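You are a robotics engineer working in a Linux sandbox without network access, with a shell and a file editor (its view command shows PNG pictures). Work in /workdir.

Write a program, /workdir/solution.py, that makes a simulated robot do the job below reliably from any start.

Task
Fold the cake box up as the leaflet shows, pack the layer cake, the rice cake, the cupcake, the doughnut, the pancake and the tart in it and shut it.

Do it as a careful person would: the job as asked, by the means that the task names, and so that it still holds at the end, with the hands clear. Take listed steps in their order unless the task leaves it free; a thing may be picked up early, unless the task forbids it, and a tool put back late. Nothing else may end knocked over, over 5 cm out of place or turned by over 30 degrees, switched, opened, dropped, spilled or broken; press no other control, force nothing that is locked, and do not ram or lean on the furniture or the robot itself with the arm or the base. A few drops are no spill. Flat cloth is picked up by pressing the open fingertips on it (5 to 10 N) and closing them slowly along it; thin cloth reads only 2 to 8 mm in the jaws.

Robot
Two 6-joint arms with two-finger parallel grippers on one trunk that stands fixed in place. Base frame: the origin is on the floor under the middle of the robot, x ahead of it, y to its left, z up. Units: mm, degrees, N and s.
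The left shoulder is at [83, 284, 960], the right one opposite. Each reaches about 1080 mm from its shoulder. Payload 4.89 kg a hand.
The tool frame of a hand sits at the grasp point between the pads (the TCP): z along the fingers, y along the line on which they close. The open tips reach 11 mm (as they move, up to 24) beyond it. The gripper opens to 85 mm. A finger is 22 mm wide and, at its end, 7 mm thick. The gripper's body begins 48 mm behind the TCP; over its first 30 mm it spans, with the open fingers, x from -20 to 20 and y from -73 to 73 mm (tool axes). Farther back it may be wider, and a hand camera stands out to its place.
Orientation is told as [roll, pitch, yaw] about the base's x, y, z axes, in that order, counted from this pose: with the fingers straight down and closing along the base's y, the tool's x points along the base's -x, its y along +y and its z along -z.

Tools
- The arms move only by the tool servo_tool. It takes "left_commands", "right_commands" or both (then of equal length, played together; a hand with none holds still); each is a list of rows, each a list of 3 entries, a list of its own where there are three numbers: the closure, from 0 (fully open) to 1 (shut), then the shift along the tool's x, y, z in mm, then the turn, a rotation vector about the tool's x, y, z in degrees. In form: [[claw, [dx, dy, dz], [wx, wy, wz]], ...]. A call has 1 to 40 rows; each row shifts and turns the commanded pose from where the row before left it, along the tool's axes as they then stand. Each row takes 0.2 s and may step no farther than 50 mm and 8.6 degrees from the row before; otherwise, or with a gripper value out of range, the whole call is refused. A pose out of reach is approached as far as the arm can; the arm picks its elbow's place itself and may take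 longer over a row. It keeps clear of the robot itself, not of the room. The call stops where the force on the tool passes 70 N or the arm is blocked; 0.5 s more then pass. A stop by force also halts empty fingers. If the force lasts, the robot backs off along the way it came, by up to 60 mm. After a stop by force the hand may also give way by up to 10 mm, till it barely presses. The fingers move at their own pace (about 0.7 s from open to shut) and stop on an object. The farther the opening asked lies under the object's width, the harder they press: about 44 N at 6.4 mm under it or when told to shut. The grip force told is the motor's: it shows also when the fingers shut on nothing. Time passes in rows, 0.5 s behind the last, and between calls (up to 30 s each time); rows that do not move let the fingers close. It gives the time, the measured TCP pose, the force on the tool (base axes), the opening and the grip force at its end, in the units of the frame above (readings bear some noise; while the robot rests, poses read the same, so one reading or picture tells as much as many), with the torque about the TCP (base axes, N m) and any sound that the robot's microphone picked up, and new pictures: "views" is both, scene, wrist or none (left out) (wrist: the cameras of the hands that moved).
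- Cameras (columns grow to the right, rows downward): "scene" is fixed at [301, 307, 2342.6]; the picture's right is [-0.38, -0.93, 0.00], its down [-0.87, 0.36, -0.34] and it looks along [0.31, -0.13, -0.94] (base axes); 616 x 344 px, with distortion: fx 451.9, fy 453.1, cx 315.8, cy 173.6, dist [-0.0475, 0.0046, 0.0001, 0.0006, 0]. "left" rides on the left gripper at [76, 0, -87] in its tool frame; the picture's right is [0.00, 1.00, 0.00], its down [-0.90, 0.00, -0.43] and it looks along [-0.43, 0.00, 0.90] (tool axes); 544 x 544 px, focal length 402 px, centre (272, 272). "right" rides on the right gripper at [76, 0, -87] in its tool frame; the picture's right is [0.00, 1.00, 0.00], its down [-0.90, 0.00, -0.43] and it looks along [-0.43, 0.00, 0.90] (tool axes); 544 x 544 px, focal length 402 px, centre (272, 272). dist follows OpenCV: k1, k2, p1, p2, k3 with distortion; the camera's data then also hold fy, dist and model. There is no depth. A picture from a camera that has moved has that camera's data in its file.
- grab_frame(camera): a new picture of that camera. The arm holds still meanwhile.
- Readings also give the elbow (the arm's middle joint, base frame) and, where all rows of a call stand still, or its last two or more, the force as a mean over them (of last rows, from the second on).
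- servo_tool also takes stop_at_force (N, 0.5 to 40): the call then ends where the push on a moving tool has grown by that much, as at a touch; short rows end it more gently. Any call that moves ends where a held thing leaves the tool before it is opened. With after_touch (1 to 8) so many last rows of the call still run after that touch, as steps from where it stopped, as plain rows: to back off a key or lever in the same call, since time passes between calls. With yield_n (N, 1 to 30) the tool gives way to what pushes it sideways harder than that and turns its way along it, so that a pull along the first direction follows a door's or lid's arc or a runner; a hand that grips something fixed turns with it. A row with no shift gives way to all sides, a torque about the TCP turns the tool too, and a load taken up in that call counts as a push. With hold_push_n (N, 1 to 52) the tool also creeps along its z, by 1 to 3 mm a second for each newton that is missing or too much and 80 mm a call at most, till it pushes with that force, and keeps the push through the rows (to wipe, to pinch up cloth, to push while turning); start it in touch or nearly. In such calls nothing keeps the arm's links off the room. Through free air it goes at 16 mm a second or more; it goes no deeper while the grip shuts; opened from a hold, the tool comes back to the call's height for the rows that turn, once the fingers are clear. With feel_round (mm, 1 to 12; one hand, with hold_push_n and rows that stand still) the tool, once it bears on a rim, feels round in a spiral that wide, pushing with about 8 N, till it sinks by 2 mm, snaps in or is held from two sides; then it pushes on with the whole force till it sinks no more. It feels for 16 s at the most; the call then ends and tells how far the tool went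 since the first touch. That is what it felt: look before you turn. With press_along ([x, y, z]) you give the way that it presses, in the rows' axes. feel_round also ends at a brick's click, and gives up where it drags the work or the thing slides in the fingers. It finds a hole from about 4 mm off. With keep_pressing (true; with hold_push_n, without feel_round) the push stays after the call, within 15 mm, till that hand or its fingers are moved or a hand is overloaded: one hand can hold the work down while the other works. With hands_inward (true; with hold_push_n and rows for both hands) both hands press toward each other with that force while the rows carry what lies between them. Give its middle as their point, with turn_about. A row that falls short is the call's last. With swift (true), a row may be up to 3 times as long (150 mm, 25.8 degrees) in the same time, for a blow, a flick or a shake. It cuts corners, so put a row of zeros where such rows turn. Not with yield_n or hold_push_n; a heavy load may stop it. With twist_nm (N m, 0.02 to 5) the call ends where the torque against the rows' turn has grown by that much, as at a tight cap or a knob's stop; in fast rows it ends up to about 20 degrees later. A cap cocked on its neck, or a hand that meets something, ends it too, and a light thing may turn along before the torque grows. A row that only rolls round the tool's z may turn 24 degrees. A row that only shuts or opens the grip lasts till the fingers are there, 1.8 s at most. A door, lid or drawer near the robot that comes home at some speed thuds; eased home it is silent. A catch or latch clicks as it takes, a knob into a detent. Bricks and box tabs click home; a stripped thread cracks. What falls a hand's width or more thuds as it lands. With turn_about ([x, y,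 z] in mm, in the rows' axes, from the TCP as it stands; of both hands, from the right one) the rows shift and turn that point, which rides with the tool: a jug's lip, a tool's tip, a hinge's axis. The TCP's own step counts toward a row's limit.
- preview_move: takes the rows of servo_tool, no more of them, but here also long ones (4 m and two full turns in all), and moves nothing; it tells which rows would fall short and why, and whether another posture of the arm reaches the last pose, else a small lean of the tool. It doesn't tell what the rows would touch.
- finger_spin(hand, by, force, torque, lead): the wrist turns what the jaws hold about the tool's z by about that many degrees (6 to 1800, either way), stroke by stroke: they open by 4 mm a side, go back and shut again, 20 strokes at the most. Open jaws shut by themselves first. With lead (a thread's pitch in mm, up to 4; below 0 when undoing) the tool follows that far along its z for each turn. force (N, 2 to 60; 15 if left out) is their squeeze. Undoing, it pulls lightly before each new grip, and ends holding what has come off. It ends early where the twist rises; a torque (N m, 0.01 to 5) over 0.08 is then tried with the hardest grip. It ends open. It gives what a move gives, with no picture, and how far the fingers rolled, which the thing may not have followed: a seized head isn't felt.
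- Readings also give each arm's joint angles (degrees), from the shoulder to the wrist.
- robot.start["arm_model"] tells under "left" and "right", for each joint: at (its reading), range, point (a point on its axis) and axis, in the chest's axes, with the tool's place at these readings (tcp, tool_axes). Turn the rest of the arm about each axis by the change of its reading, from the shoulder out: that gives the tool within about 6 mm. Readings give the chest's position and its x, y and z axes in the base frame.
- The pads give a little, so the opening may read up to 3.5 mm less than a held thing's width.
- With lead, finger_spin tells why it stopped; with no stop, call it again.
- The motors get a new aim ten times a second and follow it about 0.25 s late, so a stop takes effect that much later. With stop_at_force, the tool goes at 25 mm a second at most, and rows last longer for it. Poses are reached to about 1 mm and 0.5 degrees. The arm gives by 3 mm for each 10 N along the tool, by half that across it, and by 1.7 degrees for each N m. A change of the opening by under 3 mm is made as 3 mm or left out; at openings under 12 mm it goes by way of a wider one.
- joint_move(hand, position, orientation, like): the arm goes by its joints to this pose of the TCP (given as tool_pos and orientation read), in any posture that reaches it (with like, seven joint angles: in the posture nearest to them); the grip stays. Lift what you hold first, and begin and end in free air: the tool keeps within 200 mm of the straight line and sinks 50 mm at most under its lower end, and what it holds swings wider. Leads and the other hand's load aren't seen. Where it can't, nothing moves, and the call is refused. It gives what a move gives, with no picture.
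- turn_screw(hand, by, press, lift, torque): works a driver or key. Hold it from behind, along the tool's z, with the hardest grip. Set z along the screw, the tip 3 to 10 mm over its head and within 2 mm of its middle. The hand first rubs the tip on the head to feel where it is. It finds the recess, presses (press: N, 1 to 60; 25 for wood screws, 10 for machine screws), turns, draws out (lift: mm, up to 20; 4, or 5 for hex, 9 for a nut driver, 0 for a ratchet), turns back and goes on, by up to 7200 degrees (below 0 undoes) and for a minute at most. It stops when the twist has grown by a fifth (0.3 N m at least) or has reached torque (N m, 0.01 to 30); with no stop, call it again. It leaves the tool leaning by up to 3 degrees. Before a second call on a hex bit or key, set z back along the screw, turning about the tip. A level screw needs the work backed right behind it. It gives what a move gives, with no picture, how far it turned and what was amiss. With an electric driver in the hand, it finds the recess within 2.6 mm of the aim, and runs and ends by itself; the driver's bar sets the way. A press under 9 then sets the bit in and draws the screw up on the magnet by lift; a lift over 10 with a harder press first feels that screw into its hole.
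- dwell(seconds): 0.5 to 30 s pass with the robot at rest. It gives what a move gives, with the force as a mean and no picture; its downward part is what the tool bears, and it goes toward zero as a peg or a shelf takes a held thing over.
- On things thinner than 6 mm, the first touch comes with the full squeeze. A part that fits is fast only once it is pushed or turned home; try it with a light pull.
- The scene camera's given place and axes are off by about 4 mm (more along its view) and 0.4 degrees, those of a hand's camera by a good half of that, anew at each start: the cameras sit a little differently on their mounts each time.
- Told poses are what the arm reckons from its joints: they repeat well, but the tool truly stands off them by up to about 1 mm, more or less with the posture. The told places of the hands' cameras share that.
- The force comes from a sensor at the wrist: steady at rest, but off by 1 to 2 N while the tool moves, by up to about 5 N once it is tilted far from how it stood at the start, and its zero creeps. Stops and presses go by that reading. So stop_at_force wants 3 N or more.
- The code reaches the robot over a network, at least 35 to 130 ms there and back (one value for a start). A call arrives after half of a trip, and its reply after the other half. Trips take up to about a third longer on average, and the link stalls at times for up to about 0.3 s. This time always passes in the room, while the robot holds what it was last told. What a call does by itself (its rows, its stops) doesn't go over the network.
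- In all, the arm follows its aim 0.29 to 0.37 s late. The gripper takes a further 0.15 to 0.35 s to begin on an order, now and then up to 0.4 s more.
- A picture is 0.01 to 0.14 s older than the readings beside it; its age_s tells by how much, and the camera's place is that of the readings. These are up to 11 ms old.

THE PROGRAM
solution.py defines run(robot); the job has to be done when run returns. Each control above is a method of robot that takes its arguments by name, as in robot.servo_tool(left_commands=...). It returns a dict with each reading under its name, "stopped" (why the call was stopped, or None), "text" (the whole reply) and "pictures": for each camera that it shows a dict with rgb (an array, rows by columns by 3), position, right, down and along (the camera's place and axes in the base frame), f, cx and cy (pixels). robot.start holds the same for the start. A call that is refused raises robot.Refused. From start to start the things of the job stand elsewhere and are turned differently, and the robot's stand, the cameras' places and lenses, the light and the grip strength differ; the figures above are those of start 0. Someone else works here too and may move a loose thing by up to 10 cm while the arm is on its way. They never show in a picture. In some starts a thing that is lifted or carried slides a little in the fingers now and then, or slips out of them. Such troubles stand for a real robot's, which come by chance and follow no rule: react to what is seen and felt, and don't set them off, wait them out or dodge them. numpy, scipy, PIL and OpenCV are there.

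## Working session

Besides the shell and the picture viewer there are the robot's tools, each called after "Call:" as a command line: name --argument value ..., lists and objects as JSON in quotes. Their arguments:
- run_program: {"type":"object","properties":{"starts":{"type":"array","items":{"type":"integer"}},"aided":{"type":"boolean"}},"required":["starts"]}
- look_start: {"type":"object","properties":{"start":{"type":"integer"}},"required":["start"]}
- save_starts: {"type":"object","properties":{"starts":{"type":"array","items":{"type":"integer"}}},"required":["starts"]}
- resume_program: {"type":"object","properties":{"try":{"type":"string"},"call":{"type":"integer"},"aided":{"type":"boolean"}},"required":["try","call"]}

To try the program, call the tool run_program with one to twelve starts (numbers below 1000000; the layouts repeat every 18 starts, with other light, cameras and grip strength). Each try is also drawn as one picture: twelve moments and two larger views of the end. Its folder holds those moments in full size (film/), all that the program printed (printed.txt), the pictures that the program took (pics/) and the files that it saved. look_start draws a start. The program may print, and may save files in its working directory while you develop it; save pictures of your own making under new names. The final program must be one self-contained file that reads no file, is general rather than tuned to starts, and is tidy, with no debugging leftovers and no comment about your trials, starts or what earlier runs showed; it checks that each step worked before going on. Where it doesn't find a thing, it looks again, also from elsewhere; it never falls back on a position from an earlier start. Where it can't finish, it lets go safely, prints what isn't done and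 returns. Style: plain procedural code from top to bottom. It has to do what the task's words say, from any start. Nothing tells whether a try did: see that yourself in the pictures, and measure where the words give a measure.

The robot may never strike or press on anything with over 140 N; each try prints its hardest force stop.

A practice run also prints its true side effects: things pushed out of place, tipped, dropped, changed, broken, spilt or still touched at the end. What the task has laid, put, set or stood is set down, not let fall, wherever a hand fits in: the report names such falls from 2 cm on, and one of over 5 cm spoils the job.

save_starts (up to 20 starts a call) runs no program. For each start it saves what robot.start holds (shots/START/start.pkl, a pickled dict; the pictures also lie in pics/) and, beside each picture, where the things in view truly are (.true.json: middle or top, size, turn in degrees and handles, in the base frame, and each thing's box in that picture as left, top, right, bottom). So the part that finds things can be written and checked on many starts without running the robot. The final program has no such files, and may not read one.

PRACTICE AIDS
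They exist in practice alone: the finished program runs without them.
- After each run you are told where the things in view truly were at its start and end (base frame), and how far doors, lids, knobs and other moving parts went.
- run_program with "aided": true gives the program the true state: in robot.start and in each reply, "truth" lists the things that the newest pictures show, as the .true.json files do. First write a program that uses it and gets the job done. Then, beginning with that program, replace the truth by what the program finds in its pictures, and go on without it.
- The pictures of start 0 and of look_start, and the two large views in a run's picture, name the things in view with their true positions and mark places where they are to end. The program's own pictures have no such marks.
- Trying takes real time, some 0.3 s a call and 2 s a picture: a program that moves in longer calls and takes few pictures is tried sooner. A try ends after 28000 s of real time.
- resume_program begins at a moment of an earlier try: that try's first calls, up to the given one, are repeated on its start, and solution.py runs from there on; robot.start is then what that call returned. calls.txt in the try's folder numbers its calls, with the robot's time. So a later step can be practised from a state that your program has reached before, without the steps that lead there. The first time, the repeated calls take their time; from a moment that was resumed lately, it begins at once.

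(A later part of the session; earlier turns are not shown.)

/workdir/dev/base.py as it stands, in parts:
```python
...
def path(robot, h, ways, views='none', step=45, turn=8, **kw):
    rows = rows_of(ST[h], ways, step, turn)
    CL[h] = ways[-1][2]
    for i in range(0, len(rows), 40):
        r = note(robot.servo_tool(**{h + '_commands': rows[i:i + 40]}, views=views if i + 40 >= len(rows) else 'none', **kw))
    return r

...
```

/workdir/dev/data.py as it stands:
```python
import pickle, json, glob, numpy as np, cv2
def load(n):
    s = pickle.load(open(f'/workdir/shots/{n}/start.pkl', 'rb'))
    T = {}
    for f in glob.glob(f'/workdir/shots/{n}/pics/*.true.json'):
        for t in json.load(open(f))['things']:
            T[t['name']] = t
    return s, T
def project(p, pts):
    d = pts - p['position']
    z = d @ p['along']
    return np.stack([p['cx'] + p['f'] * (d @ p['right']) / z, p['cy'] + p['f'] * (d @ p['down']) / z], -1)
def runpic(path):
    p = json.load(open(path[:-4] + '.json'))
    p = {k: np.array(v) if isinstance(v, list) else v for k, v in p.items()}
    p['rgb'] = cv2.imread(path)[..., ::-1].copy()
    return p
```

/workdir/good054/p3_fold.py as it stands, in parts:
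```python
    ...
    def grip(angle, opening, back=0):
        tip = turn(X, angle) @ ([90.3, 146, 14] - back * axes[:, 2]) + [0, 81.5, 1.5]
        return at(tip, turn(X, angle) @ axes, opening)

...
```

```bash
cd /workdir && python3 dev/montage.py 075 133 134 135 138 139 140 141 143; ls runs | tail -30; cat dev/montage.py
```

```text
070_start121
070_start122
070_start123
071_start105
071_start107
071_start113
071_start124
071_start125
071_start126
071_start127
071_start128
071_start129
071_start130
071_start131
071_start132
072_start105
073_start105
074_start105
075_start133
075_start134
075_start135
075_start136
075_start137
075_start138
075_start139
075_start140
075_start141
075_start142
075_start143
075_start144
import sys, glob, os
from PIL import Image, ImageDraw
run, starts = sys.argv[1], sys.argv[2:]
tiles = []
for s in starts:
    d = f'runs/{run}_start{s}'
    pics = sorted((p for p in glob.glob(d + '/pics/*.png') if 'scene' not in p), key=lambda p: int(os.path.basename(p).split('_')[0]))
    # last two = shut lid; the two before = locate('tray') before shutting
    row = []
    for p in (pics[-4], pics[-1]):
        im = Image.open(p).convert('RGB').crop((110, 40, 434, 330)).resize((324, 290))
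        ImageDraw.Draw(im).text((3, 3), s + ' ' + os.path.basename(p), fill=(255, 0, 0))
        row.append(im)
    tiles.append(row)
n = len(tiles)
cols = 2
W = Image.new('RGB', (324 * 2 * cols, 290 * ((n + cols - 1) // cols)))
for i, row in enumerate(tiles):
    for j, im in enumerate(row):
        W.paste(im, (324 * (2 * (i % cols) + j), 290 * (i // cols)))
W.save('view_montage.png')
```

View /workdir/view_montage.png

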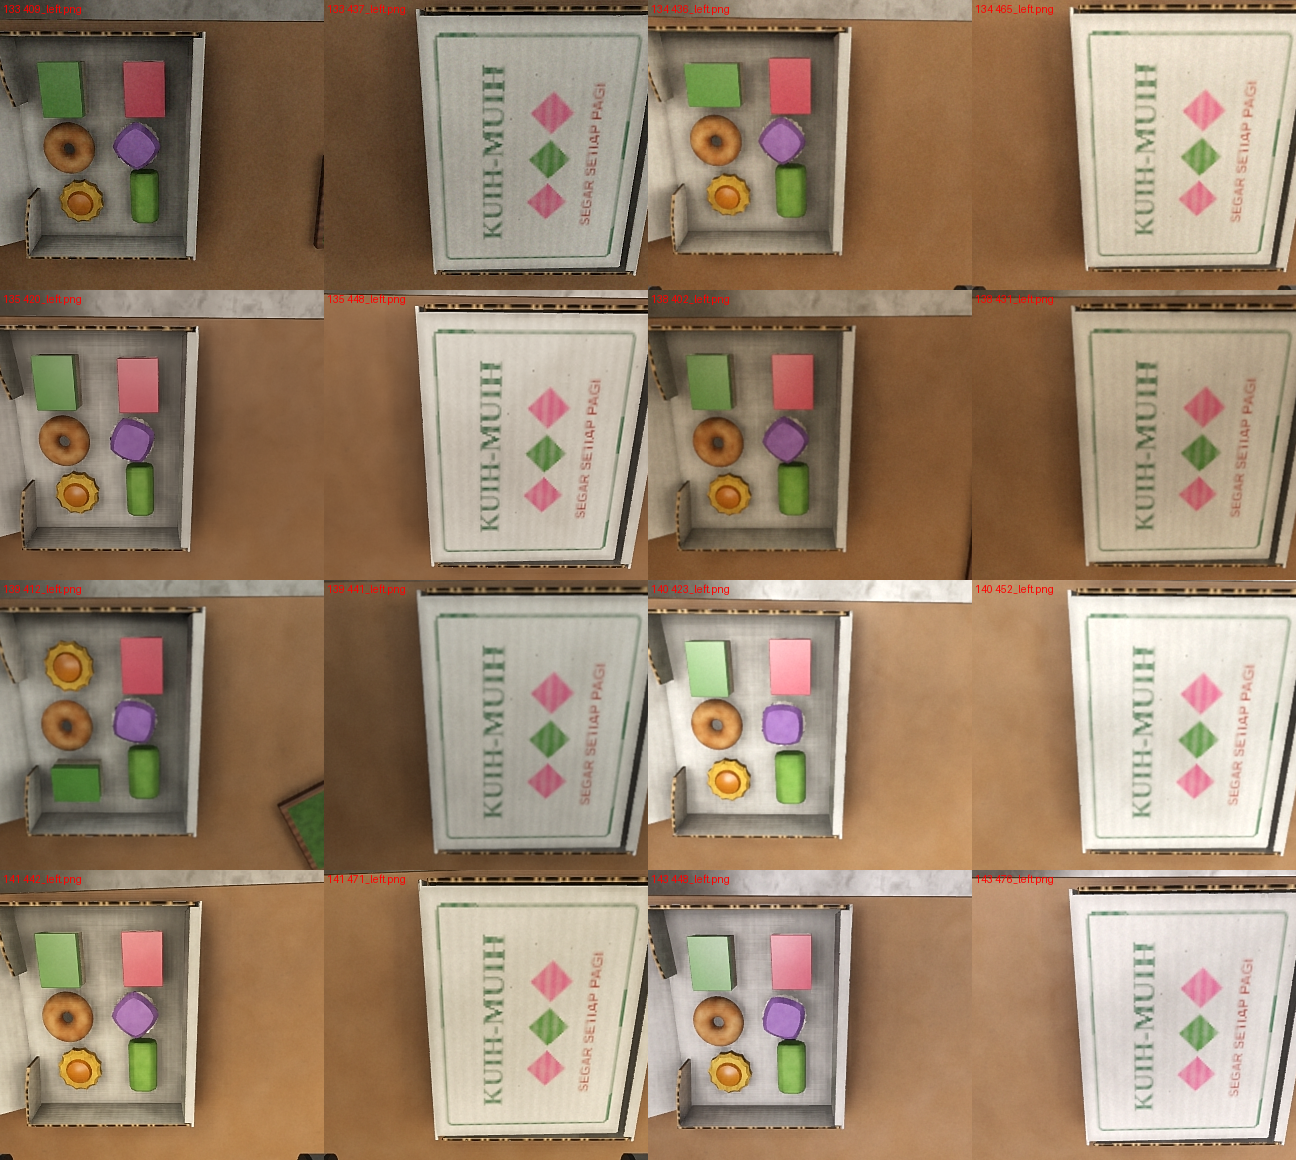

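```bash
cd /workdir && for s in 133 134 135 136 137 138 139 140 141 142 143 144; do echo $s $(ls runs/075_start$s/pics/*.png | wc -l) $(wc -l < runs/075_start$s/calls.txt); done; ls runs/075_start135; grep -n "left the tool" runs/075_start135/calls.txt | head; sed -n 1,10p runs/075_start135/calls.txt
```

```text
133 75 388
134 80 415
135 75 398
136 75 374
137 80 398
138 75 381
139 79 391
140 76 402
141 75 420
142 81 404
143 79 425
144 75 393
calls.txt
film
film.png
pics
printed.txt
solution.py
1 3.8 s servo_tool
2 3.9 s grab_frame
3 4.0 s grab_frame
4 5.6 s dwell
5 8.2 s servo_tool
6 8.2 s grab_frame
7 8.5 s grab_frame
8 13.7 s servo_tool
9 13.8 s grab_frame
10 13.9 s grab_frame
```

```bash
cd /workdir && sed -n 225,398p runs/075_start135/calls.txt | awk '{printf "%s:%s:%s  ", $1,$2,substr($4,1,5)} NR%10==0{print ""}'; echo; ls runs/075_start135/pics | grep png | tr '\n' ' '; cat dev/exp_grip5.py
```

```text
225:547.9:servo  226:550.1:servo  227:551.6:servo  228:553.1:servo  229:553.2:grab_  230:555.0:servo  231:555.1:grab_  232:555.2:grab_  233:557.9:servo  234:560.2:servo  
235:560.3:grab_  236:562.8:servo  237:562.9:grab_  238:567.9:servo  239:569.6:servo  240:572.2:servo  241:574.3:dwell  242:576.1:servo  243:580.0:servo  244:582.8:servo  
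245:585.5:servo  246:587.8:servo  247:589.3:servo  248:590.9:servo  249:591.0:grab_  250:593.3:servo  251:593.4:grab_  252:593.6:grab_  253:595.4:servo  254:598.1:servo  
255:598.2:grab_  256:600.6:servo  257:600.7:grab_  258:605.3:servo  259:607.0:servo  260:609.5:servo  261:611.6:dwell  262:612.7:dwell  263:613.8:dwell  264:614.9:dwell  
265:616.9:servo  266:618.0:dwell  267:619.1:dwell  268:622.1:servo  269:623.2:dwell  270:624.2:dwell  271:627.2:servo  272:629.9:servo  273:632.2:servo  274:633.8:servo  
275:635.3:servo  276:635.4:grab_  277:637.2:servo  278:637.3:grab_  279:637.4:grab_  280:639.7:servo  281:642.3:servo  282:642.4:grab_  283:644.4:servo  284:644.5:grab_  
285:649.1:servo  286:650.8:servo  287:653.5:servo  288:655.7:dwell  289:657.6:servo  290:658.7:dwell  291:662.6:servo  292:663.7:dwell  293:666.8:servo  294:669.5:servo  
295:671.9:servo  296:673.4:servo  297:675.0:servo  298:675.1:grab_  299:677.6:servo  300:677.7:grab_  301:677.8:grab_  302:679.2:servo  303:681.7:servo  304:681.8:grab_  
305:684.2:servo  306:684.3:grab_  307:689.3:servo  308:691.0:servo  309:693.3:servo  310:694.6:servo  311:696.8:dwell  312:697.9:dwell  313:699.8:servo  314:702.5:servo  
315:704.7:dwell  316:705.8:dwell  317:707.7:servo  318:710.5:servo  319:712.6:dwell  320:713.7:dwell  321:715.8:servo  322:718.6:servo  323:720.7:dwell  324:721.8:dwell  
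325:722.9:dwell  326:724.0:dwell  327:725.2:dwell  328:726.3:dwell  329:728.2:servo  330:729.4:dwell  331:732.1:servo  332:733.2:dwell  333:734.3:dwell  334:735.5:dwell  
335:738.6:servo  336:741.3:servo  337:743.6:servo  338:745.2:servo  339:746.7:servo  340:746.8:grab_  341:748.6:servo  342:748.7:grab_  343:748.8:grab_  344:751.8:servo  
345:755.4:servo  346:755.5:grab_  347:758.4:servo  348:758.5:grab_  349:763.2:servo  350:764.9:servo  351:767.4:servo  352:769.5:dwell  353:770.6:dwell  354:772.5:servo  
355:773.6:dwell  356:774.7:dwell  357:778.7:servo  358:779.8:dwell  359:780.9:dwell  360:784.0:servo  361:786.6:servo  362:788.7:servo  363:790.2:servo  364:791.8:servo  
365:791.9:grab_  366:794.5:servo  367:794.6:grab_  368:794.7:grab_  369:795.9:servo  370:796.0:grab_  371:796.1:grab_  372:798.9:servo  373:802.5:servo  374:806.0:servo  
375:810.2:servo  376:815.8:servo  377:817.1:servo  378:818.2:servo  379:821.5:servo  380:828.3:servo  381:829.4:servo  382:830.8:servo  383:832.3:servo  384:833.9:servo  
385:835.2:servo  386:836.8:servo  387:840.3:servo  388:843.2:servo  389:845.8:dwell  390:847.5:servo  391:850.6:servo  392:856.2:dwell  393:858.4:servo  394:861.7:servo  
395:861.8:grab_  396:863.5:servo  397:863.7:grab_  398:866.5:servo  
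000_left.png 000_right.png 000_scene.png 002_right.png 003_left.png 007_left.png 008_right.png 011_left.png 012_right.png 014_left.png 015_right.png 023_left.png 024_right.png 027_left.png 028_right.png 037_left.png 038_right.png 040_left.png 041_right.png 047_left.png 091_left.png 092_right.png 097_right.png 114_left.png 115_right.png 120_left.png 158_left.png 159_right.png 163_right.png 184_right.png 189_left.png 190_right.png 194_right.png 239_left.png 240_right.png 245_left.png 246_right.png 248_left.png 249_right.png 251_left.png 252_right.png 256_left.png 258_left.png 272_left.png 274_left.png 275_right.png 278_right.png 280_right.png 293_right.png 295_left.png 296_right.png 299_left.png 301_left.png 321_left.png 323_left.png 324_right.png 327_right.png 330_right.png 344_right.png 346_left.png 347_right.png 351_left.png 353_left.png 388_left.png 390_left.png 391_right.png 395_right.png 397_right.png 414_right.png 416_left.png 417_right.png 420_left.png 421_right.png 446_left.png 448_left.png 
def resumed(robot):
    state['robot'] = robot
    take_stock(robot.start)
    state['box'] = np.zeros(3)
    for y in (380, 520):
        survey(y, 660)
    out = open('grip.txt', 'w')
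    rng = np.random.default_rng(int(abs(robot.start['left_tool_pos'][0]) * 10) + 7)
    def raw(hand, openings):
        r = note(robot.servo_tool(**{arm(hand) + '_commands': [[float(1 - o / 85.3), [0, 0, 0], [0, 0, 0]] for o in openings]}, views='none'))
        asked[hand] = openings[-1]
        return bool(r['stopped'])
    def mean_sq(hand, n):
        v = []
        for i in range(n):
            wait(0.5); v.append(squeeze[hand])
        return np.mean(v)
    first = rng.choice([0, 1])
    for k, name in enumerate(('layer cake', 'rice cake', 'pancake')):
        t = TR[name]; c = np.array(t['centre'], float); hand = 'L' if c[1] > 0 else 'F'
        long = int(rng.random() < 0.6); squash = 2.0
        across = CAKES[name][1 - long]
        frame = np.array([c[0], c[1], (t['yaw'] + 90 * long + 90) % 180 - 90]); axes = leaning(hand, 0, 0, 0)
        above = lambda z, opening=across + 16, y=0, yaw=0: at(np.array([0, y, z]), turn(Z, yaw) @ axes, opening, frame)
        if not in_reach(hand, above(85)):
            axes = leaning(hand, 0, 0, 12)
            if not in_reach(hand, above(85)): continue
        move({hand: [above(140)] * 2}); look(hand)
        t = TR[name]; c = np.array(t['centre'], float)
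        frame = np.array([c[0], c[1], (t['yaw'] + 90 * long + 90) % 180 - 90])
        h = 10 + CAKES[name][3] + (2 if axes[0, 2] else 0)
        move({hand: [above(60), above(h)]}, step=15)
        misses, y, yaw, stops = 0, 0, 0, 0
        for n in range(110):
            y = 1.2 if y <= 0 else -0.6; yaw = rng.uniform(-1.5, 1.5)
            move({hand: [here(hand, opening=across + 11.5), above(h, across + 11.5, y, yaw)]})
            stop = raw(hand, [across + 3] * 2 + [across - squash] * 5)
            stops += stop
            g, s = gap[hand] - across, squeeze[hand]
            m = mean_sq(hand, 3) if s < 0.35 else s
            print(name[:5].strip(), long, n, int(stop), '%.1f %.1f %.2f' % (g, s, m), file=out, flush=True)
            misses = misses + 1 if m < 0.17 else 0
            if misses == 3: break
        depth = []
        for deeper in ((2.6, 3.2, 3.8, 4.4) if misses == 3 else (1.2,)):
            raw(hand, [across + 4] * 3 + [across - deeper] * 5)
            depth.append('%.1f:%.2f' % (across - gap[hand], mean_sq(hand, 5)))
            if float(depth[-1][-4:]) > 0.35: break
        print('END', name[:5].strip(), 'long' if long else 'wide', n + 1, 'DENT' if misses == 3 else '-', stops, *depth, file=out, flush=True)
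        print(name[:5].strip(), 'long' if long else 'wide', n + 1, 'DENT' if misses == 3 else '-', stops, *depth)
        raw(hand, [across + 14] * 2)
        take_stock(robot.dwell(seconds=0.5))
        move({hand: [above(60, across + 14), above(170)]}, step=20)
```

```bash
cd /workdir && cat dev/debug.py; cat dev/res.py; cat dev/mk.sh; cat dev/lg.sh; cat dev/exp_grip4.py
```

```text
# ======== development aids ========
import pickle, traceback
np.set_printoptions(precision=1, suppress=True, linewidth=200)
TR = {}
LOG = open('log.txt', 'w')
FULL = open('trace.txt', 'w')
_note = note
def note(reply):
    for t in reply.get('truth') or []:
        TR[t['name'].replace('cake box ', '')] = t
    state['last'] = reply
    for l in reply['text'].split('\n'):
        if not l.startswith(('stopped in row', 'left_', 'right_', 'clock', 'chest', 'left joints', 'right joints', 'taken', 'stops so far')) or (l.startswith('stopped') and 'as was asked' not in l and 'left the tool' not in l):
            print('   !', l[:200], file=FULL)
    _note(reply)
    if state['box'] is not None and 'clock' in reply and asked:
        who = [f.name for f in traceback.extract_stack()[-7:-1] if f.name not in ('g', 'move', 'go', 'run', 'resumed')][-2:]
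        print(state['calls'], reply['clock'], '/'.join(w[:10] for w in who), true_box(), *['%s%s%s g%.1f/%.1f' % (h, tip_of(h), force_on(h), gap[h], squeeze[h]) for h in 'FL'], angles(), file=LOG, flush=True)
    return reply

def true_box():
    b = TR.get('cake box')
    return np.array([b['centre'][0], b['centre'][1] * state['side'], (state['side'] * b['yaw'] + 90) % 180 - 90], float) if b else np.zeros(3)

def angles():
    sh = lambda n: ''.join(w[0] for w in n.split()[2:])
    return ' '.join('%s=%.0f' % (sh(t['name']), t['now']) for t in sorted(state['last'].get('truth') or [], key=lambda t: t['name']) if 'now' in t and abs(t['now']) > 1.5)

QUIET = set()
def traced(name, text=None, grab=None):
    f = globals()[name]
    def g(*a, **k):
        r = f(*a, **k)
        if grab and TR:
            note(state['robot'].grab_frame(camera=grab))
        print('%s #%d' % (name[:9], state['calls']), text(r, *a, **k) if text else '', file=FULL, flush=True)
        return r
    globals()[name] = g

def staged(name):
    f = globals()[name]
    def g(*a, **k):
        r = f(*a, **k)
        print('STATE after', name, 'call', state['calls'], 't', state['last'].get('clock'), repr(dict(side=state['side'], edge=round(float(state['edge'] or 0), 1), box=np.round(state['box'], 1).tolist(), mount={k: np.round(v, 2).tolist() for k, v in mount.items()}, table={k: np.round(v).tolist() for k, v in table_colour.items()})), file=open('states.txt', 'a'))
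        return r
    globals()[name] = g

VIEWS = []
_look = look
def look(hand):
    v = _look(hand)
    VIEWS.append(dict({k: x for k, x in v.items() if k not in ('rgb', 'clear')}, rgb=state['last']['pictures'][arm(hand)]['rgb'], gap=gap[hand], side=state['side'], truth=dict(TR), box=state['box'], mount=dict(mount), table=dict(table_colour), by=[f.name for f in traceback.extract_stack()[-7:-1] if f.name != 'g']))
    return v

_fit = fit_box
def fit_box(*a, **k):
    r = _fit(*a, **k)
    state['share'] = r[1]
    state['fit'] = r[0]
    return r

class Counted:
    def __init__(self, robot): self.robot = robot; state['calls'] = 0
    def __getattr__(self, name):
        f = getattr(self.robot, name)
        if not callable(f) or name == 'Refused': return f
        def g(**k):
            state['calls'] += 1
            return f(**k)
        return g

traced('calibrate', lambda r: '%s %.2f L%s R%s' % (state['box'] - true_box(), state['share'], mount['left'], mount['right']))
traced('feel_table_edge', lambda r: '%.1f' % state['edge'])
traced('locate', lambda r, stage: '%s %s err%s %.2f %s' % (stage, state['box'], state['box'] - true_box(), state['share'], angles() if stage != 'tray' or not state.get('tray') else '', ) + str(state.update(tray=stage == 'tray') or ''))
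traced('hold', lambda r, h, *a: '%s shift%s %.2f' % (h, state['fit'] - state['box'], state['share']))
traced('pry_up', lambda r, h, hinge, *a: 'miss%s low%.1f' % (r[0] - hinge, r[1]))
traced('bore', lambda r, *a: '%.1f %s' % (r, angles()))
traced('press_tabs_home', lambda r: angles())
traced('pinch_front', lambda r: '%.1f %s %s' % (gap['F'], force_on('F'), angles()))
def cake_err(r, name):
    t = TR.get(name)
    if r is None or not t: return str(r)
    return '%s err%s yaw%.0f' % (r, r[:2] - np.array(t['centre'][:2]) * [1, state['side']], (r[2] - state['side'] * t['yaw'] + 90) % 180 - 90)
_spot = spot_cake
def spot_cake(views, name, xs, ys, **k):
    r = _spot(views, name, xs, ys, **k)
    if len(xs) <= 261 and xs[1] - xs[0] < 1.5: print('  seen', name[:5], cake_err(r, name), '%.2f' % state['score'], file=FULL)
    state['spot'] = r
    return r
traced('pick', lambda r, hand, name, *a: '%s %s %s gap%.1f sq%.1f' % (name, hand, r and (r[0][0], r[1][0][2].round(1)), gap[hand], squeeze[hand]))
traced('pack_cake', lambda r, name, *a: '%s true%s' % (name, name in TR and (in_box(np.array(TR[name]['centre']) * [1, state['side'], 1]) - [*state['packed'][-1][:2], 0], TR[name]['tilt'], TR[name]['yaw'])))
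traced('holding', lambda r, hand, *a: '%s sq%.1f gap%.1f' % (r, squeeze[hand], gap[hand]))
_like = likeness
def likeness(view, points, kind):
    r = _like(view, points, kind)
    if kind == 'card': print('card', r.mean(), file=FULL)
    return r
traced('set_down', lambda r, hand, *a: '%s %s' % (r, tip_of(hand)))
traced('lid_is_shut', lambda r: '%s %s %s' % (r, state['lid'], angles()))
traced('tip_lid_over', lambda r: angles())
traced('tuck_flap', lambda r: angles())
traced('withdraw', lambda r: angles())
for name in ('slide_blank', 'fold_sides_and_ears', 'lock_front', 'crease_wings_and_flap', 'raise_lid', 'push_onto_table', 'pack_cakes'):
    if name in globals(): staged(name)

def restore(robot, d, calls=0):
    state['calls'] = calls
    state.update(robot=robot, side=d['side'], edge=d['edge'], box=np.array(d['box']))
    mount.update({k: np.array(v) for k, v in d['mount'].items()})
    table_colour.update({k: np.array(v, np.float32) for k, v in d['table'].items()})
    take_stock(robot.dwell(seconds=0.5))

_run = run
def run(robot):
    try:
        (resumed if 'resumed' in globals() else _run)(Counted(robot))
    except Stuck as e:
        print('STUCK', e, [f.name for f in traceback.extract_tb(e.__traceback__) if f.name != 'g'][2:], angles(), tip_of('F'), tip_of('L'))
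    finally:
        pickle.dump(VIEWS, open('views.pkl', 'wb'))

def resumed(robot):
    restore(robot, {'side': -1, 'edge': 599.2, 'box': [642.3, -46.5, 0.2], 'mount': {'left': [-1.64, 1.83, -1.39, 0.36, 0.13, 0.11], 'right': [1.63, -0.44, 0.86, 0.1, 0.13, 0.26]}, 'table': {'left': [108.0, 75.0, 44.0], 'right': [96.0, 64.0, 36.0]}}, 117)
    state['pinned'] = ('L', state['box'][:2] - pose['L'][0][:2])
    asked['L'] = 30
    aim['L'] = (pose['L'][0] - 14 * Z, pose['L'][1])
    print('go on', may_go_on({'F': 1}, arm('L'), 'the force on the tool passed its limit'), force['L'], tip_of('L'))
    press_tabs_home()
    go('F', *[here('F', opening=40)] * 4, here('F', 100 * Z, 40))
    print(state['heard'], angles())
#!/bin/bash
# mk.sh [extra files...] : builds solution.py from the parts; without extras the lines tagged DEBUG are left out
cd /workdir
if [ $# -eq 0 ]; then cat dev/p[0-9]_*.py | grep -v '# DEBUG$' > solution.py; else cat dev/p[0-9]_*.py "$@" > solution.py; fi
(cd /tmp; python3 -c "exec(open(\"/workdir/solution.py\").read())") && wc -l solution.py
#!/bin/bash
# lg.sh run from to
cut -c1-220 /workdir/runs/$1*/log.txt | sed 's/  */ /g; s/\[ /[/g; s/\. / /g; s/\.\]/]/g' | awk -v a=$2 -v b=$3 '$1>=a && $1<=b'

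def resumed(robot):
    state['robot'] = robot
    take_stock(robot.start)
    state['box'] = np.zeros(3)
    for y in (380, 520):
        survey(y, 660)
    out = open('grip.txt', 'w')
    rng = np.random.default_rng(int(abs(robot.start['left_tool_pos'][0]) * 10) + 5)
    def raw(hand, openings):
        r = note(robot.servo_tool(**{arm(hand) + '_commands': [[float(1 - o / 85.3), [0, 0, 0], [0, 0, 0]] for o in openings]}, views='none'))
        asked[hand] = openings[-1]
        return bool(r['stopped'])
    def mean_sq(hand, n):
        v = []
        for i in range(n):
            wait(0.5); v.append(squeeze[hand])
        return np.mean(v)
    levels = [*rng.permutation([1.0, 1.4, 1.9]), *rng.permutation([1.0, 1.4, 1.9])]
    for name, squash in zip(('layer cake', 'rice cake', 'pancake', 'cupcake', 'doughnut', 'tart'), levels):
        t = TR[name]; c = np.array(t['centre'], float); hand = 'L' if c[1] > 0 else 'F'
        across = CAKES[name][1]
        frame = np.array([c[0], c[1], (t['yaw'] + 90) % 180 - 90]); axes = leaning(hand, 0, 0, 0)
        above = lambda z, opening=across + 16, y=0, yaw=0: at(np.array([0, y, z]), turn(Z, yaw) @ axes, opening, frame)
        if not in_reach(hand, above(85)):
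            axes = leaning(hand, 0, 0, 12)
            if not in_reach(hand, above(85)): continue
        move({hand: [above(140)] * 2}); look(hand)
        t = TR[name]; c = np.array(t['centre'], float)
        frame = np.array([c[0], c[1], (t['yaw'] + 90) % 180 - 90])
        h = 10 + CAKES[name][3] + (2 if axes[0, 2] else 0)
        move({hand: [above(60), above(h)]}, step=15)
        misses, y, yaw = 0, 0, 0
        for n in range(60):
            off, twist, high, pre = rng.choice([0, 1]), rng.choice([0, 1]), rng.choice([0, 1]), rng.choice([3.2 - squash, 3, 8])
            y = y + off * (1.5 if y <= 0 else -1.5); yaw = yaw + twist * (4 if yaw <= 0 else -4)
            z = h + high * {'layer cake': 9, 'rice cake': 9, 'cupcake': -4, 'tart': 6}.get(name, 3)
            move({hand: [here(hand, opening=across + 11.5), above(z, across + 11.5, y, yaw)]})
            stop = raw(hand, [across + pre] * 2 + [across - squash] * 5)
            g, s = gap[hand] - across, squeeze[hand]
            m = mean_sq(hand, 3) if s < 0.35 else s
            print(name[:5].strip(), squash, n, off, twist, high, '%.1f' % pre, int(stop), '%.1f %.1f %.2f' % (g, s, m), file=out, flush=True)
            misses = misses + 1 if m < 0.17 else 0
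            if misses == 4: break
        move({hand: [here(hand, opening=across + 8), above(h, across + 8, y, yaw)]})
        stop = raw(hand, [across + 3] * 2 + [across - 2.0 - (misses == 4)] * 5)
        print('END', name[:5].strip(), squash, n + 1, misses == 4, int(stop), '%.1f %.2f' % (gap[hand] - across, mean_sq(hand, 6)), file=out, flush=True)
        raw(hand, [across + 14] * 2)
        take_stock(robot.dwell(seconds=0.5))
        move({hand: [above(60, across + 14), above(170)]}, step=20)
```

```bash
cd /workdir && for r in 057 069; do echo == $r; for d in runs/${r}_*; do echo -n "$(basename $d): "; grep END $d/grip.txt | sed 's/END //' | tr '\n' '|'; echo; done; done; cat dev/t_reach2.py
```

```text
== 057
057_start0: layer 1.4 5 True 0 -2.7 0.50|rice 1.0 60 True 0 -3.0 0.85|panca 1.9 13 True 0 -3.4 0.47|cupca 1.4 45 True 0 -2.8 1.02|dough 1.9 60 False 0 -1.7 0.48|tart 1.0 60 False 0 -1.5 0.73|
057_start1: layer 1.4 60 False 0 -2.0 0.80|rice 1.0 43 True 0 -2.3 0.92|panca 1.9 60 False 0 -1.9 0.55|cupca 1.0 60 False 0 -1.7 0.78|dough 1.4 60 False 1 -2.4 0.43|
057_start10: layer 1.9 60 False 0 -2.1 0.70|rice 1.4 52 True 0 -2.9 1.07|panca 1.0 60 False 0 -3.1 2.33|cupca 1.4 60 False 0 -2.0 0.63|dough 1.9 35 True 0 -3.2 0.17|tart 1.0 51 True 1 -2.8 0.83|
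057_start11: layer 1.4 54 True 0 -3.2 0.97|rice 1.9 11 True 0 -2.8 0.07|panca 1.0 16 True 0 -3.2 1.18|cupca 1.4 60 False 0 -1.3 0.50|dough 1.0 34 True 0 -3.4 1.38|tart 1.9 60 False 0 -2.0 1.07|
057_start12: layer 1.9 16 True 0 -2.3 1.02|rice 1.4 42 True 0 -2.3 0.95|panca 1.0 60 False 0 -1.9 1.22|cupca 1.9 60 False 0 -1.7 0.37|dough 1.0 60 False 0 -3.4 1.35|tart 1.4 60 False 0 -1.6 0.98|
057_start13: layer 1.0 60 False 0 -2.0 0.78|panca 1.9 25 True 0 -2.8 0.43|cupca 1.0 60 False 0 -1.6 0.37|dough 1.9 60 False 1 -1.9 1.28|tart 1.4 30 True 0 -2.8 0.58|
057_start14: layer 1.0 31 True 1 -2.6 0.10|rice 1.4 60 False 0 -1.7 0.63|panca 1.9 39 True 0 -2.5 0.53|cupca 1.0 39 True 0 -3.6 1.35|dough 1.9 60 False 0 -3.4 1.03|tart 1.4 60 False 0 -1.8 0.88|
057_start15: layer 1.9 30 True 0 -2.4 0.85|rice 1.0 60 False 0 -2.7 1.43|panca 1.4 53 True 0 -2.8 0.77|cupca 1.0 60 False 0 -2.4 1.42|dough 1.4 60 False 0 -2.8 1.15|tart 1.9 60 False 0 -2.0 0.10|
057_start17: layer 1.4 13 True 0 -2.5 1.05|rice 1.0 60 False 1 -2.1 1.00|panca 1.9 7 True 0 -3.2 0.80|cupca 1.9 51 True 1 -3.2 0.52|dough 1.0 60 False 1 -2.2 0.93|tart 1.4 60 False 1 -1.6 0.55|
057_start4: layer 1.0 60 False 0 -2.0 1.08|rice 1.4 60 False 0 -1.6 1.18|panca 1.9 60 False 0 -2.1 0.78|cupca 1.9 60 False 1 -1.6 0.35|dough 1.4 60 False 0 -1.1 0.97|tart 1.0 55 True 0 -2.4 0.95|
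057_start7: layer 1.0 17 True 0 -3.2 0.05|rice 1.4 60 False 0 -1.7 0.73|panca 1.9 10 True 0 -2.3 0.25|cupca 1.9 60 False 0 -3.6 1.08|dough 1.0 60 False 0 -3.4 1.02|tart 1.4 60 False 0 -1.4 0.05|
057_start9: layer 1.0 60 False 0 -1.5 0.80|rice 1.4 60 False 0 -1.5 0.98|panca 1.9 7 True 0 -2.7 0.57|cupca 1.0 60 False 1 2.8 0.62|dough 1.9 60 False 0 -1.9 0.82|tart 1.4 60 False 0 -1.7 0.73|
== 069
069_start0: layer wide 15 DENT 1 2.7:0.22 2.7:0.08 3.8:0.78|rice long 18 DENT 1 2.2:0.42|panca long 99 DENT 9 2.7:0.06 2.7:0.06 4.1:0.04 4.1:0.06|
069_start1: layer long 110 DENT 22 2.2:0.02 3.3:0.04 4.4:0.04 4.4:0.08|rice long 110 - 5 1.2:0.56|panca long 110 - 22 0.5:1.08|
069_start11: layer long 97 DENT 13 2.4:0.04 3.5:0.08 3.5:0.08 4.4:0.06|rice long 42 DENT 1 2.0:1.12|panca wide 27 DENT 1 2.1:0.06 2.7:0.76|
069_start12: layer long 110 - 3 1.1:0.94|rice long 17 DENT 1 1.9:1.02|panca long 5 DENT 0 2.9:0.04 2.9:0.28 3.6:0.28 4.7:0.14|
069_start14: layer wide 8 DENT 1 2.3:1.12|rice wide 110 - 1 1.4:0.06|panca long 110 - 16 2.7:1.04|
069_start17: layer long 105 DENT 40 2.4:0.08 3.5:0.12 3.5:0.08 4.5:0.02|rice wide 110 - 4 1.1:0.40|panca wide 10 DENT 1 2.4:0.64|
069_start2: layer wide 9 DENT 1 2.0:1.10|rice long 110 - 37 -8.4:0.88|panca wide 4 DENT 1 1.9:0.80|
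069_start4: layer long 110 - 25 0.4:1.00|rice long 110 - 23 2.8:0.88|panca wide 110 - 1 1.7:0.24|
069_start5: layer wide 52 DENT 1 2.5:0.06 3.2:0.56|rice long 3 DENT 0 2.8:0.04 2.8:0.12 3.5:0.04 4.9:0.06|panca long 110 - 9 0.7:1.26|
069_start6: layer long 110 - 53 1.3:0.78|rice long 101 DENT 47 2.4:0.06 3.1:0.02 3.1:0.12 4.5:0.04|panca wide 48 DENT 2 2.4:0.62|
069_start7: layer long 96 DENT 31 3.3:0.08 3.3:0.04 4.1:0.06 4.1:0.06|rice wide 14 DENT 1 2.5:0.70|panca long 92 DENT 23 3.0:0.08 3.0:0.08 4.1:0.08 4.9:0.08|
069_start9: layer long 110 - 46 0.2:0.34|rice long 110 - 41 1.7:0.08|panca long 89 DENT 35 2.7:0.04 3.7:0.10 3.7:0.08 4.4:0.06|
import sys; sys.path.insert(0,'dev')
from data import load
exec(open('dev/p1_head.py').read())
for n in range(18):
    s,T=load(n); side=1 if abs(T['cake box']['yaw'])<90 else -1
    out=[]
    for name in ('layer cake','rice cake','pancake'):
        t=T[name]; c=np.array(t['centre'],float)*[1,side,1]; yaw=side*t['yaw']
        hand='L' if c[1]>0 else 'F'
        def lean(yaw, c=c):
            fr=np.array([c[0],c[1],(yaw+90)%180-90])
            return next((a for a in (0,10,20,30,40) if in_reach(hand, at(CARRY*Z, leaning(hand,0,0,a),0,fr))),None)
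        nb = np.array(T['doughnut' if name=='rice cake' else 'cupcake']['centre'],float)*[1,side,1]
        m = c + (nb-c)*0.39
        out.append('%s%s(%4.0f,%4.0f) w%s l%s | moved l%s'%(name[:3],hand,c[0],c[1],lean(yaw),lean(yaw+90),lean(yaw+90,m)))
    print(n,side,'   '.join(out))
```

```bash
cd /workdir && cat > solution.py <<'EOF'
def run(robot):
    print(robot.start['text'][:900])
    for i in range(3):
        r = robot.dwell(seconds=0.5)
        print(r['left_opening'], r['left_gripper_force'], r['left_wrist_force'], r['right_opening'])
    r = robot.servo_tool(left_commands=[[1 - 40 / 85.3, [0, 0, 0], [0, 0, 0]]] * 3, views='none')
    print(r['stopped'], r['left_opening'])
EOF
```

```text
(no output)
```

Call:
resume_program --try "075_start135" --call 309

```text
start 135: the program ran to its end; ended at 698 s after 4 calls; force stops 0; side effects: kuih pancake broken; picture: runs/076_start135/film.png
truly, at the start (base frame, mm): cake box middle [801.0, 7.0, 741.0], turned 158.0 degrees; layer cake middle [928.0, 481.0, 765.0], turned 126.0 degrees; cake box inside top [800.0, 5.0, 743.0], turned 158.0 degrees; rice cake middle [860.0, -359.0, 765.0], turned 149.0 degrees; cupcake middle [851.0, 443.0, 767.0], turned 114.0 degrees; doughnut middle [804.0, -424.0, 760.0], turned 137.0 degrees; pancake middle [775.0, 405.0, 761.0], turned 129.0 degrees; tart middle [748.0, -488.0, 761.0], turned 152.0 degrees; cake box lid flap middle [689.0, -274.0, 741.0], turned to 0.0 degrees (shut 90.0, open 0.0); cake box lid middle [724.0, -185.0, 741.0], turned to 0.0 degrees (shut 90.0, open 0.0); cake box right lid wing middle [620.0, -146.0, 741.0], turned to 0.0 degrees (shut 90.0, open 0.0); cake box left lid wing middle [826.0, -228.0,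 741.0], turned to 0.0 degrees (shut 90.0, open 0.0); leaf board middle [804.0, -424.0, 745.0], turned 142.0 degrees; cake box back wall middle [761.0, -91.0, 741.0], turned to -0.0 degrees (shut 90.0, open 0.0); cake box right back ear middle [650.0, -46.0, 741.0], turned to 0.0 degrees (shut 90.0, open 0.0); cake box left back ear middle [874.0, -135.0, 741.0], turned to 0.0 degrees (shut 90.0, open 0.0)
truly, at the end (base frame, mm): cake box middle [706.0, 62.0, 741.0], turned 180.0 degrees; layer cake middle [653.0, 97.0, 758.0], turned -180.0 degrees; cake box inside top [706.0, 60.0, 743.0], turned 180.0 degrees; rice cake middle [652.0, 27.0, 758.0], turned 180.0 degrees; cupcake middle [701.0, 90.0, 760.0], turned 112.0 degrees; doughnut middle [705.0, 26.0, 753.0], turned 138.0 degrees; pancake middle [775.0, 405.0, 761.0], turned 129.0 degrees; tart middle [748.0, -488.0, 761.0], turned 152.0 degrees; leaf board middle [851.0, 443.0, 745.0], turned 119.0 degrees; cake box lid flap middle [704.0, -185.0, 878.0], turned to 48.5 degrees (shut 90.0, open 0.0); cake box front wall middle [706.0, 144.0, 766.0], turned to 89.4 degrees (shut 90.0, open 0.0); cake box lid middle [705.0, -121.0, 814.0], turned to -1.3 degrees (shut 90.0, open 0.0); cake box right lid wing middle [615.0, -112.0, 831.0], turned to 96.7 degrees (shut 90.0, open 0.0); cake box wall top middle [706.0, 141.0, 789.0], turned to 94.3 degrees (shut 90.0, open 0.0); cake box left lid wing middle [795.0, -113.0, 831.0], turned to 95.7 degrees (shut 90.0, open 0.0); cake box left side middle [802.0, 62.0, 766.0], turned to 89.7 degrees (shut 90.0, open 0.0)
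truly, parts that move: cake box lid flap turns from 90 (shut) to 0 (open) degrees: 0 at the start, 0 to 93.3 on the way, 48.5 at the end; cake box lid turns from 90 (shut) to 0 (open) degrees: 0 at the start, -1.3 to 0.1 on the way, -1.3 at the end; cake box right lid wing turns from 90 (shut) to 0 (open) degrees: 0 at the start, -0.3 to 164.7 on the way, 96.7 at the end; cake box left lid wing turns from 90 (shut) to 0 (open) degrees: 0 at the start, 0 to 163.3 on the way, 95.7 at the end; cake box back wall turns from 90 (shut) to 0 (open) degrees: -0 at the start, -0 to 37.7 on the way, 36.6 at the end; cake box right back ear turns from 90 (shut) to 0 (open) degrees: 0 at the start, -37.3 to 162.6 on the way, 95.7 at the end; cake box left back ear turns from 90 (shut) to 0 (open) degrees: 0 at the start, -27.9 to 160.9 on the way, 95 at the end; cake box right front ear turns from 90 (shut) to 0 (open) degrees: -0 at the start, -37.3 to 158 on the way, 89.6 at the end
clock: 693.3
left_tool_pos: [775.4, 405.1, 776.0]
left_orientation: [-0.2, 0.2, -51.4]
left_wrist_force: [0.3, -0.2, 0.4]
left_mean force: [0.31, -0.17, 0.63]
left_moment: [0.01, 0.06, -0.03]
left_opening: 28.8
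left_gripper_force: 0.0
left_joint angles: [-9.6, 44.5, 0.0, 84.1, 128.3, 90.0, -61.0]
left_elbow: [355.1, 462.9, 1262.9]
right_tool_pos: [688.4, -266.8, 1042.7]
right_orientation: [-0.2, -0.1, 0.1]
right_wrist_force: [-0.6, 0.2, -0.6]
right_mean force: [-0.4, 0.3, -0.54]
right_moment: [-0.02, -0.1, -0.02]
right_opening: 84.7
right_gripper_force: 0.2
right_joint angles: [1.8, 20.3, 0.0, 80.6, 101.0, 90.2, 1.7]
right_elbow: [207.0, -407.9, 1359.1]
left joints allow a turn about the tool's z of: [110.0, -230.0]
chest position: [-0.1, 0.0, 960.2]
chest axes: [[1.0, 0.0, 0.0], [0.0, 1.0, 0.0], [0.0, 0.0, 1.0]]
stopped in row 6 (left hand): the held thing left the tool; the commanded p
28.8 0.1 [0.4, -0.3, 0.5] 84.7
28.8 0.1 [0.3, -0.3, 0.3] 84.7
28.8 0.0 [0.4, -0.4, 0.2] 84.7
None 40.1
```

```bash
cd /workdir && dev/mk.sh && python3 - <<'EOF'
import glob,sys
sys.path.insert(0,'dev')
from data import load
for d in sorted(glob.glob('runs/069_*'), key=lambda d:int(d.split('start')[1])):
    n=int(d.split('start')[1]); s,T=load(n)
    cur={}
    for l in open(d+'/grip.txt'):
        w=l.split()
        if w[0]=='END': continue
        cur.setdefault((w[0],w[1]),[]).append(('x' if w[3]=='1' else '.') if float(w[6])>=0.17 else ('X' if w[3]=='1' else '_'))
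    for (name,long),v in cur.items():
        t=T[{'layer':'layer cake','rice':'rice cake','panca':'pancake'}[name]]
        print('%2d %-5s %s %4.0f %4.0f y%4.0f %s'%(n,name,'L' if long=='1' else 'w',t['centre'][0],t['centre'][1],t['yaw'],''.join(v)))
EOF
```

```text
1156 solution.py
 0 layer w  879  631 y 155 ............X__
 0 rice  L  758 -331 y -52 ...............X__
 0 panca L  782  491 y 158 .........x...........x.....x..x.x.........x.........x........x...................x..............___
 1 layer L  862  413 y  65 .xx....x...xx...........x.............x.....X.....x..X....x.....xx.xx..x.x....xx...............x..x.x......___
 1 rice  L  798 -318 y -73 ......x...........x.............................................x..........................x..x...............
 1 panca L  722  510 y  68 ....x..........x.....x...x.......xx........x..x............x....x........x..xxx...xx.....x.x.x....x..x..x.....
 2 layer w  810  428 y -34 x..._.___
 2 rice  L  746 -427 y -20 xx.xx...xx......x...x......x.xxx.x...x..x....x..........xx..x..xx...x..x..xxx..xx.xxx.x......x....x..x....x.x.
 2 panca w  927  552 y -31 .X__
 4 layer L  756  562 y-133 ...x....x..x............x..x....xx..x..x...x.x.x...x..x........x.x.......x..x.x..x..x..........x...xx....x....
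 4 rice  L  827 -518 y   7 ..x.x.x....x..xx..x...x....x..x.x.x......x......x..x.x.............x.............x.x.......x............x.xx..
 4 panca w  858  426 y-130 .x............................................................................................................
 5 layer w  885  280 y  73 .................................................X__
 5 rice  L  805 -437 y -86 ___
 5 panca L  733  357 y  76 ..........x.......x....x..........................x...x..x..x.......x................................x........
 6 layer L  711  414 y -85 xx.x....x.x.x.x.x.x.x.xx.x.xxx.x.x.xx.xx.x....xxx....x...xx..x..xx.xxx.xx.x.xx......x.xx..x..x..x.xx.x..x.xxx.
 6 rice  L  755 -373 y-153 x....xx.xx.xxxxxxxxxx.xxx...xx.x.xxxx.x....x.x.x.x.xxx.....xx.xx..............x..x...x.xx.xx.xxx_.___
 6 panca w  881  401 y -82 .x........................................x..___
 7 layer L  757  322 y  11 x..x........xxxxx.x.....xx..x........x...x..xxx.......x....x..xx.x.x......xx..x..x.....xxx.x.X__
 7 rice  w  911 -385 y 157 x..........___
 7 panca L  752  493 y  14 ...x....x.x.x..x........x......x.x.xx.x....x....x...x.......xx.x.......x....x...x..x.x.x.___
 9 layer L  928  481 y 126 x.xx.x....x..xx..x..x.xxxx.....x.x....xx...x..x.xxx...x.x....x.xxx..x...x.x..x.xx.x.x....x.x.x.xxxx.x..x....x.
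 9 rice  L  860 -359 y 149 x.x.xx.............x..x.xx.x..x....x.x..x......xxx.x....x.x..xx..x..x.xx.x.xx.xxxx.x....x..x...x..x..x..x..xX_
 9 panca L  775  405 y 129 x....x.x..x.x.xx..xx..x..x.xx..x..xx.x....xx.x.x...x...x.xxx.xx.x.....x...xx.x..x..._.X__
11 layer L  748  389 y-114 ...............x.......xx.x.x.xX.............................x......x.x..................x..x.X__
11 rice  L  804 -566 y  22 ...x....._......__......_......._......___
11 panca w  889  294 y-111 .....................x..___
12 layer L  779  330 y -80 ..x................................................X........................................X.................
12 rice  L  744 -498 y-107 ...........x..__.
12 panca L  950  330 y -77 ..___
14 layer w  751  419 y -31 .....X__
14 rice  w  829 -448 y -17 ..x...........................................................................................................
14 panca L  862  548 y -28 ......xx.......x.........x........x......x.x...x.x...x...x..............................x....x.x...x.......x..
17 layer L  880  560 y 138 x..x..x.....xxx...xx...x.xxx..xx..x..xx.x..xx..........xx....xx......x......xxxxx.xx........xxxxxx..x.X__
17 rice  w  865 -367 y-167 xx..x.......x.................................................................................................
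17 panca w  746  455 y 141 ..x.__.___
```

```bash
cd /workdir && python3 - <<'EOF'
import glob,collections
ev=collections.Counter(); tot=collections.Counter()
for d in sorted(glob.glob('runs/057_*')):
    rows=[]
    for l in open(d+'/grip.txt'):
        w=l.split()
        if w[0]!='END': rows.append(w); continue
        dent=w[4]=='True'
        if dent:
            k=len(rows)-4
            while k>0 and float(rows[k-1][10])<0.17: k-=1
            print(d[-7:],rows[k], '| before:',rows[k-1][7:] if k else '', '| after', [r[7] for r in rows[k+1:]])
        rows=[]
EOF
```

```text
_start0 ['layer', '1.4', '1', '0', '0', '1', '3.0', '1', '-0.9', '0.1', '0.07'] | before: ['0', '-1.2', '1.2', '1.20'] | after ['0', '0', '0']
_start0 ['rice', '1.0', '56', '1', '1', '1', '2.2', '1', '-0.2', '0.1', '0.00'] | before: ['0', '-0.9', '0.7', '0.70'] | after ['0', '0', '0']
_start0 ['panca', '1.9', '9', '0', '0', '1', '8.0', '1', '-1.6', '0.1', '0.10'] | before: ['0', '-1.6', '1.1', '1.10'] | after ['0', '0', '0']
_start0 ['cupca', '1.4', '41', '0', '0', '1', '8.0', '0', '-1.7', '0.1', '0.17'] | before: ['0', '-1.3', '0.2', '0.30'] | after ['0', '0', '0']
_start1 ['rice', '1.0', '39', '0', '0', '1', '3.0', '0', '-1.2', '0.0', '0.07'] | before: ['0', '-0.9', '0.5', '0.50'] | after ['0', '0', '0']
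start10 ['rice', '1.4', '48', '0', '1', '0', '8.0', '0', '-1.2', '0.0', '0.03'] | before: ['0', '-1.2', '0.2', '0.63'] | after ['0', '0', '0']
start10 ['dough', '1.9', '31', '1', '0', '0', '3.0', '0', '-1.5', '0.2', '0.17'] | before: ['0', '-1.5', '0.6', '0.60'] | after ['0', '0', '0']
start10 ['tart', '1.0', '47', '1', '0', '1', '8.0', '0', '-0.9', '0.0', '0.07'] | before: ['0', '-0.9', '0.4', '0.40'] | after ['0', '0', '0']
start11 ['layer', '1.4', '50', '0', '0', '0', '3.0', '0', '-1.2', '0.0', '0.10'] | before: ['0', '-1.2', '0.5', '0.50'] | after ['0', '0', '0']
start11 ['rice', '1.9', '7', '1', '1', '1', '8.0', '0', '-1.7', '0.1', '0.07'] | before: ['0', '-1.7', '0.1', '0.30'] | after ['0', '0', '0']
start11 ['panca', '1.0', '12', '1', '0', '0', '3.0', '0', '-1.6', '0.1', '0.07'] | before: ['0', '-1.6', '0.1', '0.53'] | after ['0', '0', '0']
start11 ['dough', '1.0', '30', '0', '0', '1', '3.0', '0', '-0.8', '0.0', '0.00'] | before: ['0', '-0.8', '0.5', '0.50'] | after ['0', '0', '0']
start12 ['layer', '1.9', '12', '1', '0', '0', '3.0', '0', '-1.5', '0.0', '0.10'] | before: ['0', '-1.5', '0.4', '0.40'] | after ['0', '0', '0']
start12 ['rice', '1.4', '38', '1', '0', '0', '3.0', '0', '-1.2', '0.2', '0.03'] | before: ['0', '-1.2', '0.8', '0.80'] | after ['0', '0', '0']
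start13 ['panca', '1.9', '21', '0', '0', '0', '1.3', '0', '-1.6', '0.0', '0.03'] | before: ['0', '-1.6', '0.4', '0.40'] | after ['0', '0', '0']
start13 ['tart', '1.4', '26', '1', '0', '1', '8.0', '0', '-1.2', '0.0', '0.10'] | before: ['0', '-1.6', '0.7', '0.70'] | after ['0', '0', '0']
start14 ['layer', '1.0', '27', '1', '0', '1', '3.0', '0', '-0.7', '0.3', '0.07'] | before: ['0', '-0.7', '0.1', '0.40'] | after ['0', '0', '0']
start14 ['panca', '1.9', '35', '1', '0', '0', '8.0', '0', '-1.5', '0.0', '0.07'] | before: ['0', '-1.5', '0.1', '0.30'] | after ['0', '0', '0']
start14 ['cupca', '1.0', '35', '1', '1', '0', '8.0', '0', '-0.4', '0.2', '0.07'] | before: ['0', '-0.4', '0.2', '0.30'] | after ['0', '0', '0']
start15 ['layer', '1.9', '26', '1', '0', '0', '8.0', '0', '-1.5', '0.0', '0.07'] | before: ['0', '-1.5', '0.2', '0.77'] | after ['0', '0', '0']
start15 ['panca', '1.4', '49', '0', '1', '1', '3.0', '1', '-1.3', '0.0', '0.10'] | before: ['0', '-1.3', '1.0', '1.00'] | after ['0', '0', '0']
start17 ['layer', '1.4', '9', '1', '1', '1', '8.0', '0', '-0.8', '0.0', '0.07'] | before: ['0', '-0.8', '0.4', '0.40'] | after ['0', '0', '0']
start17 ['panca', '1.9', '3', '0', '0', '0', '8.0', '0', '-1.7', '0.0', '0.03'] | before: ['0', '-1.7', '0.6', '0.60'] | after ['0', '0', '0']
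start17 ['cupca', '1.9', '47', '1', '0', '1', '8.0', '0', '-1.9', '0.0', '0.13'] | before: ['0', '-1.9', '0.1', '0.47'] | after ['0', '0', '0']
_start4 ['tart', '1.0', '51', '1', '1', '1', '8.0', '0', '-0.4', '0.0', '0.03'] | before: ['0', '-1.2', '1.1', '1.10'] | after ['0', '0', '0']
_start7 ['layer', '1.0', '13', '1', '0', '1', '2.2', '0', '-1.3', '0.1', '0.00'] | before: ['0', '-1.3', '0.6', '0.60'] | after ['0', '0', '0']
_start7 ['panca', '1.9', '6', '0', '0', '0', '8.0', '0', '-1.5', '0.1', '0.03'] | before: ['0', '-1.5', '0.6', '0.60'] | after ['0', '0', '0']
_start9 ['panca', '1.9', '3', '0', '0', '0', '3.0', '0', '-2.0', '0.1', '0.13'] | before: ['0', '-2.0', '0.2', '0.33'] | after ['0', '0', '0']
```

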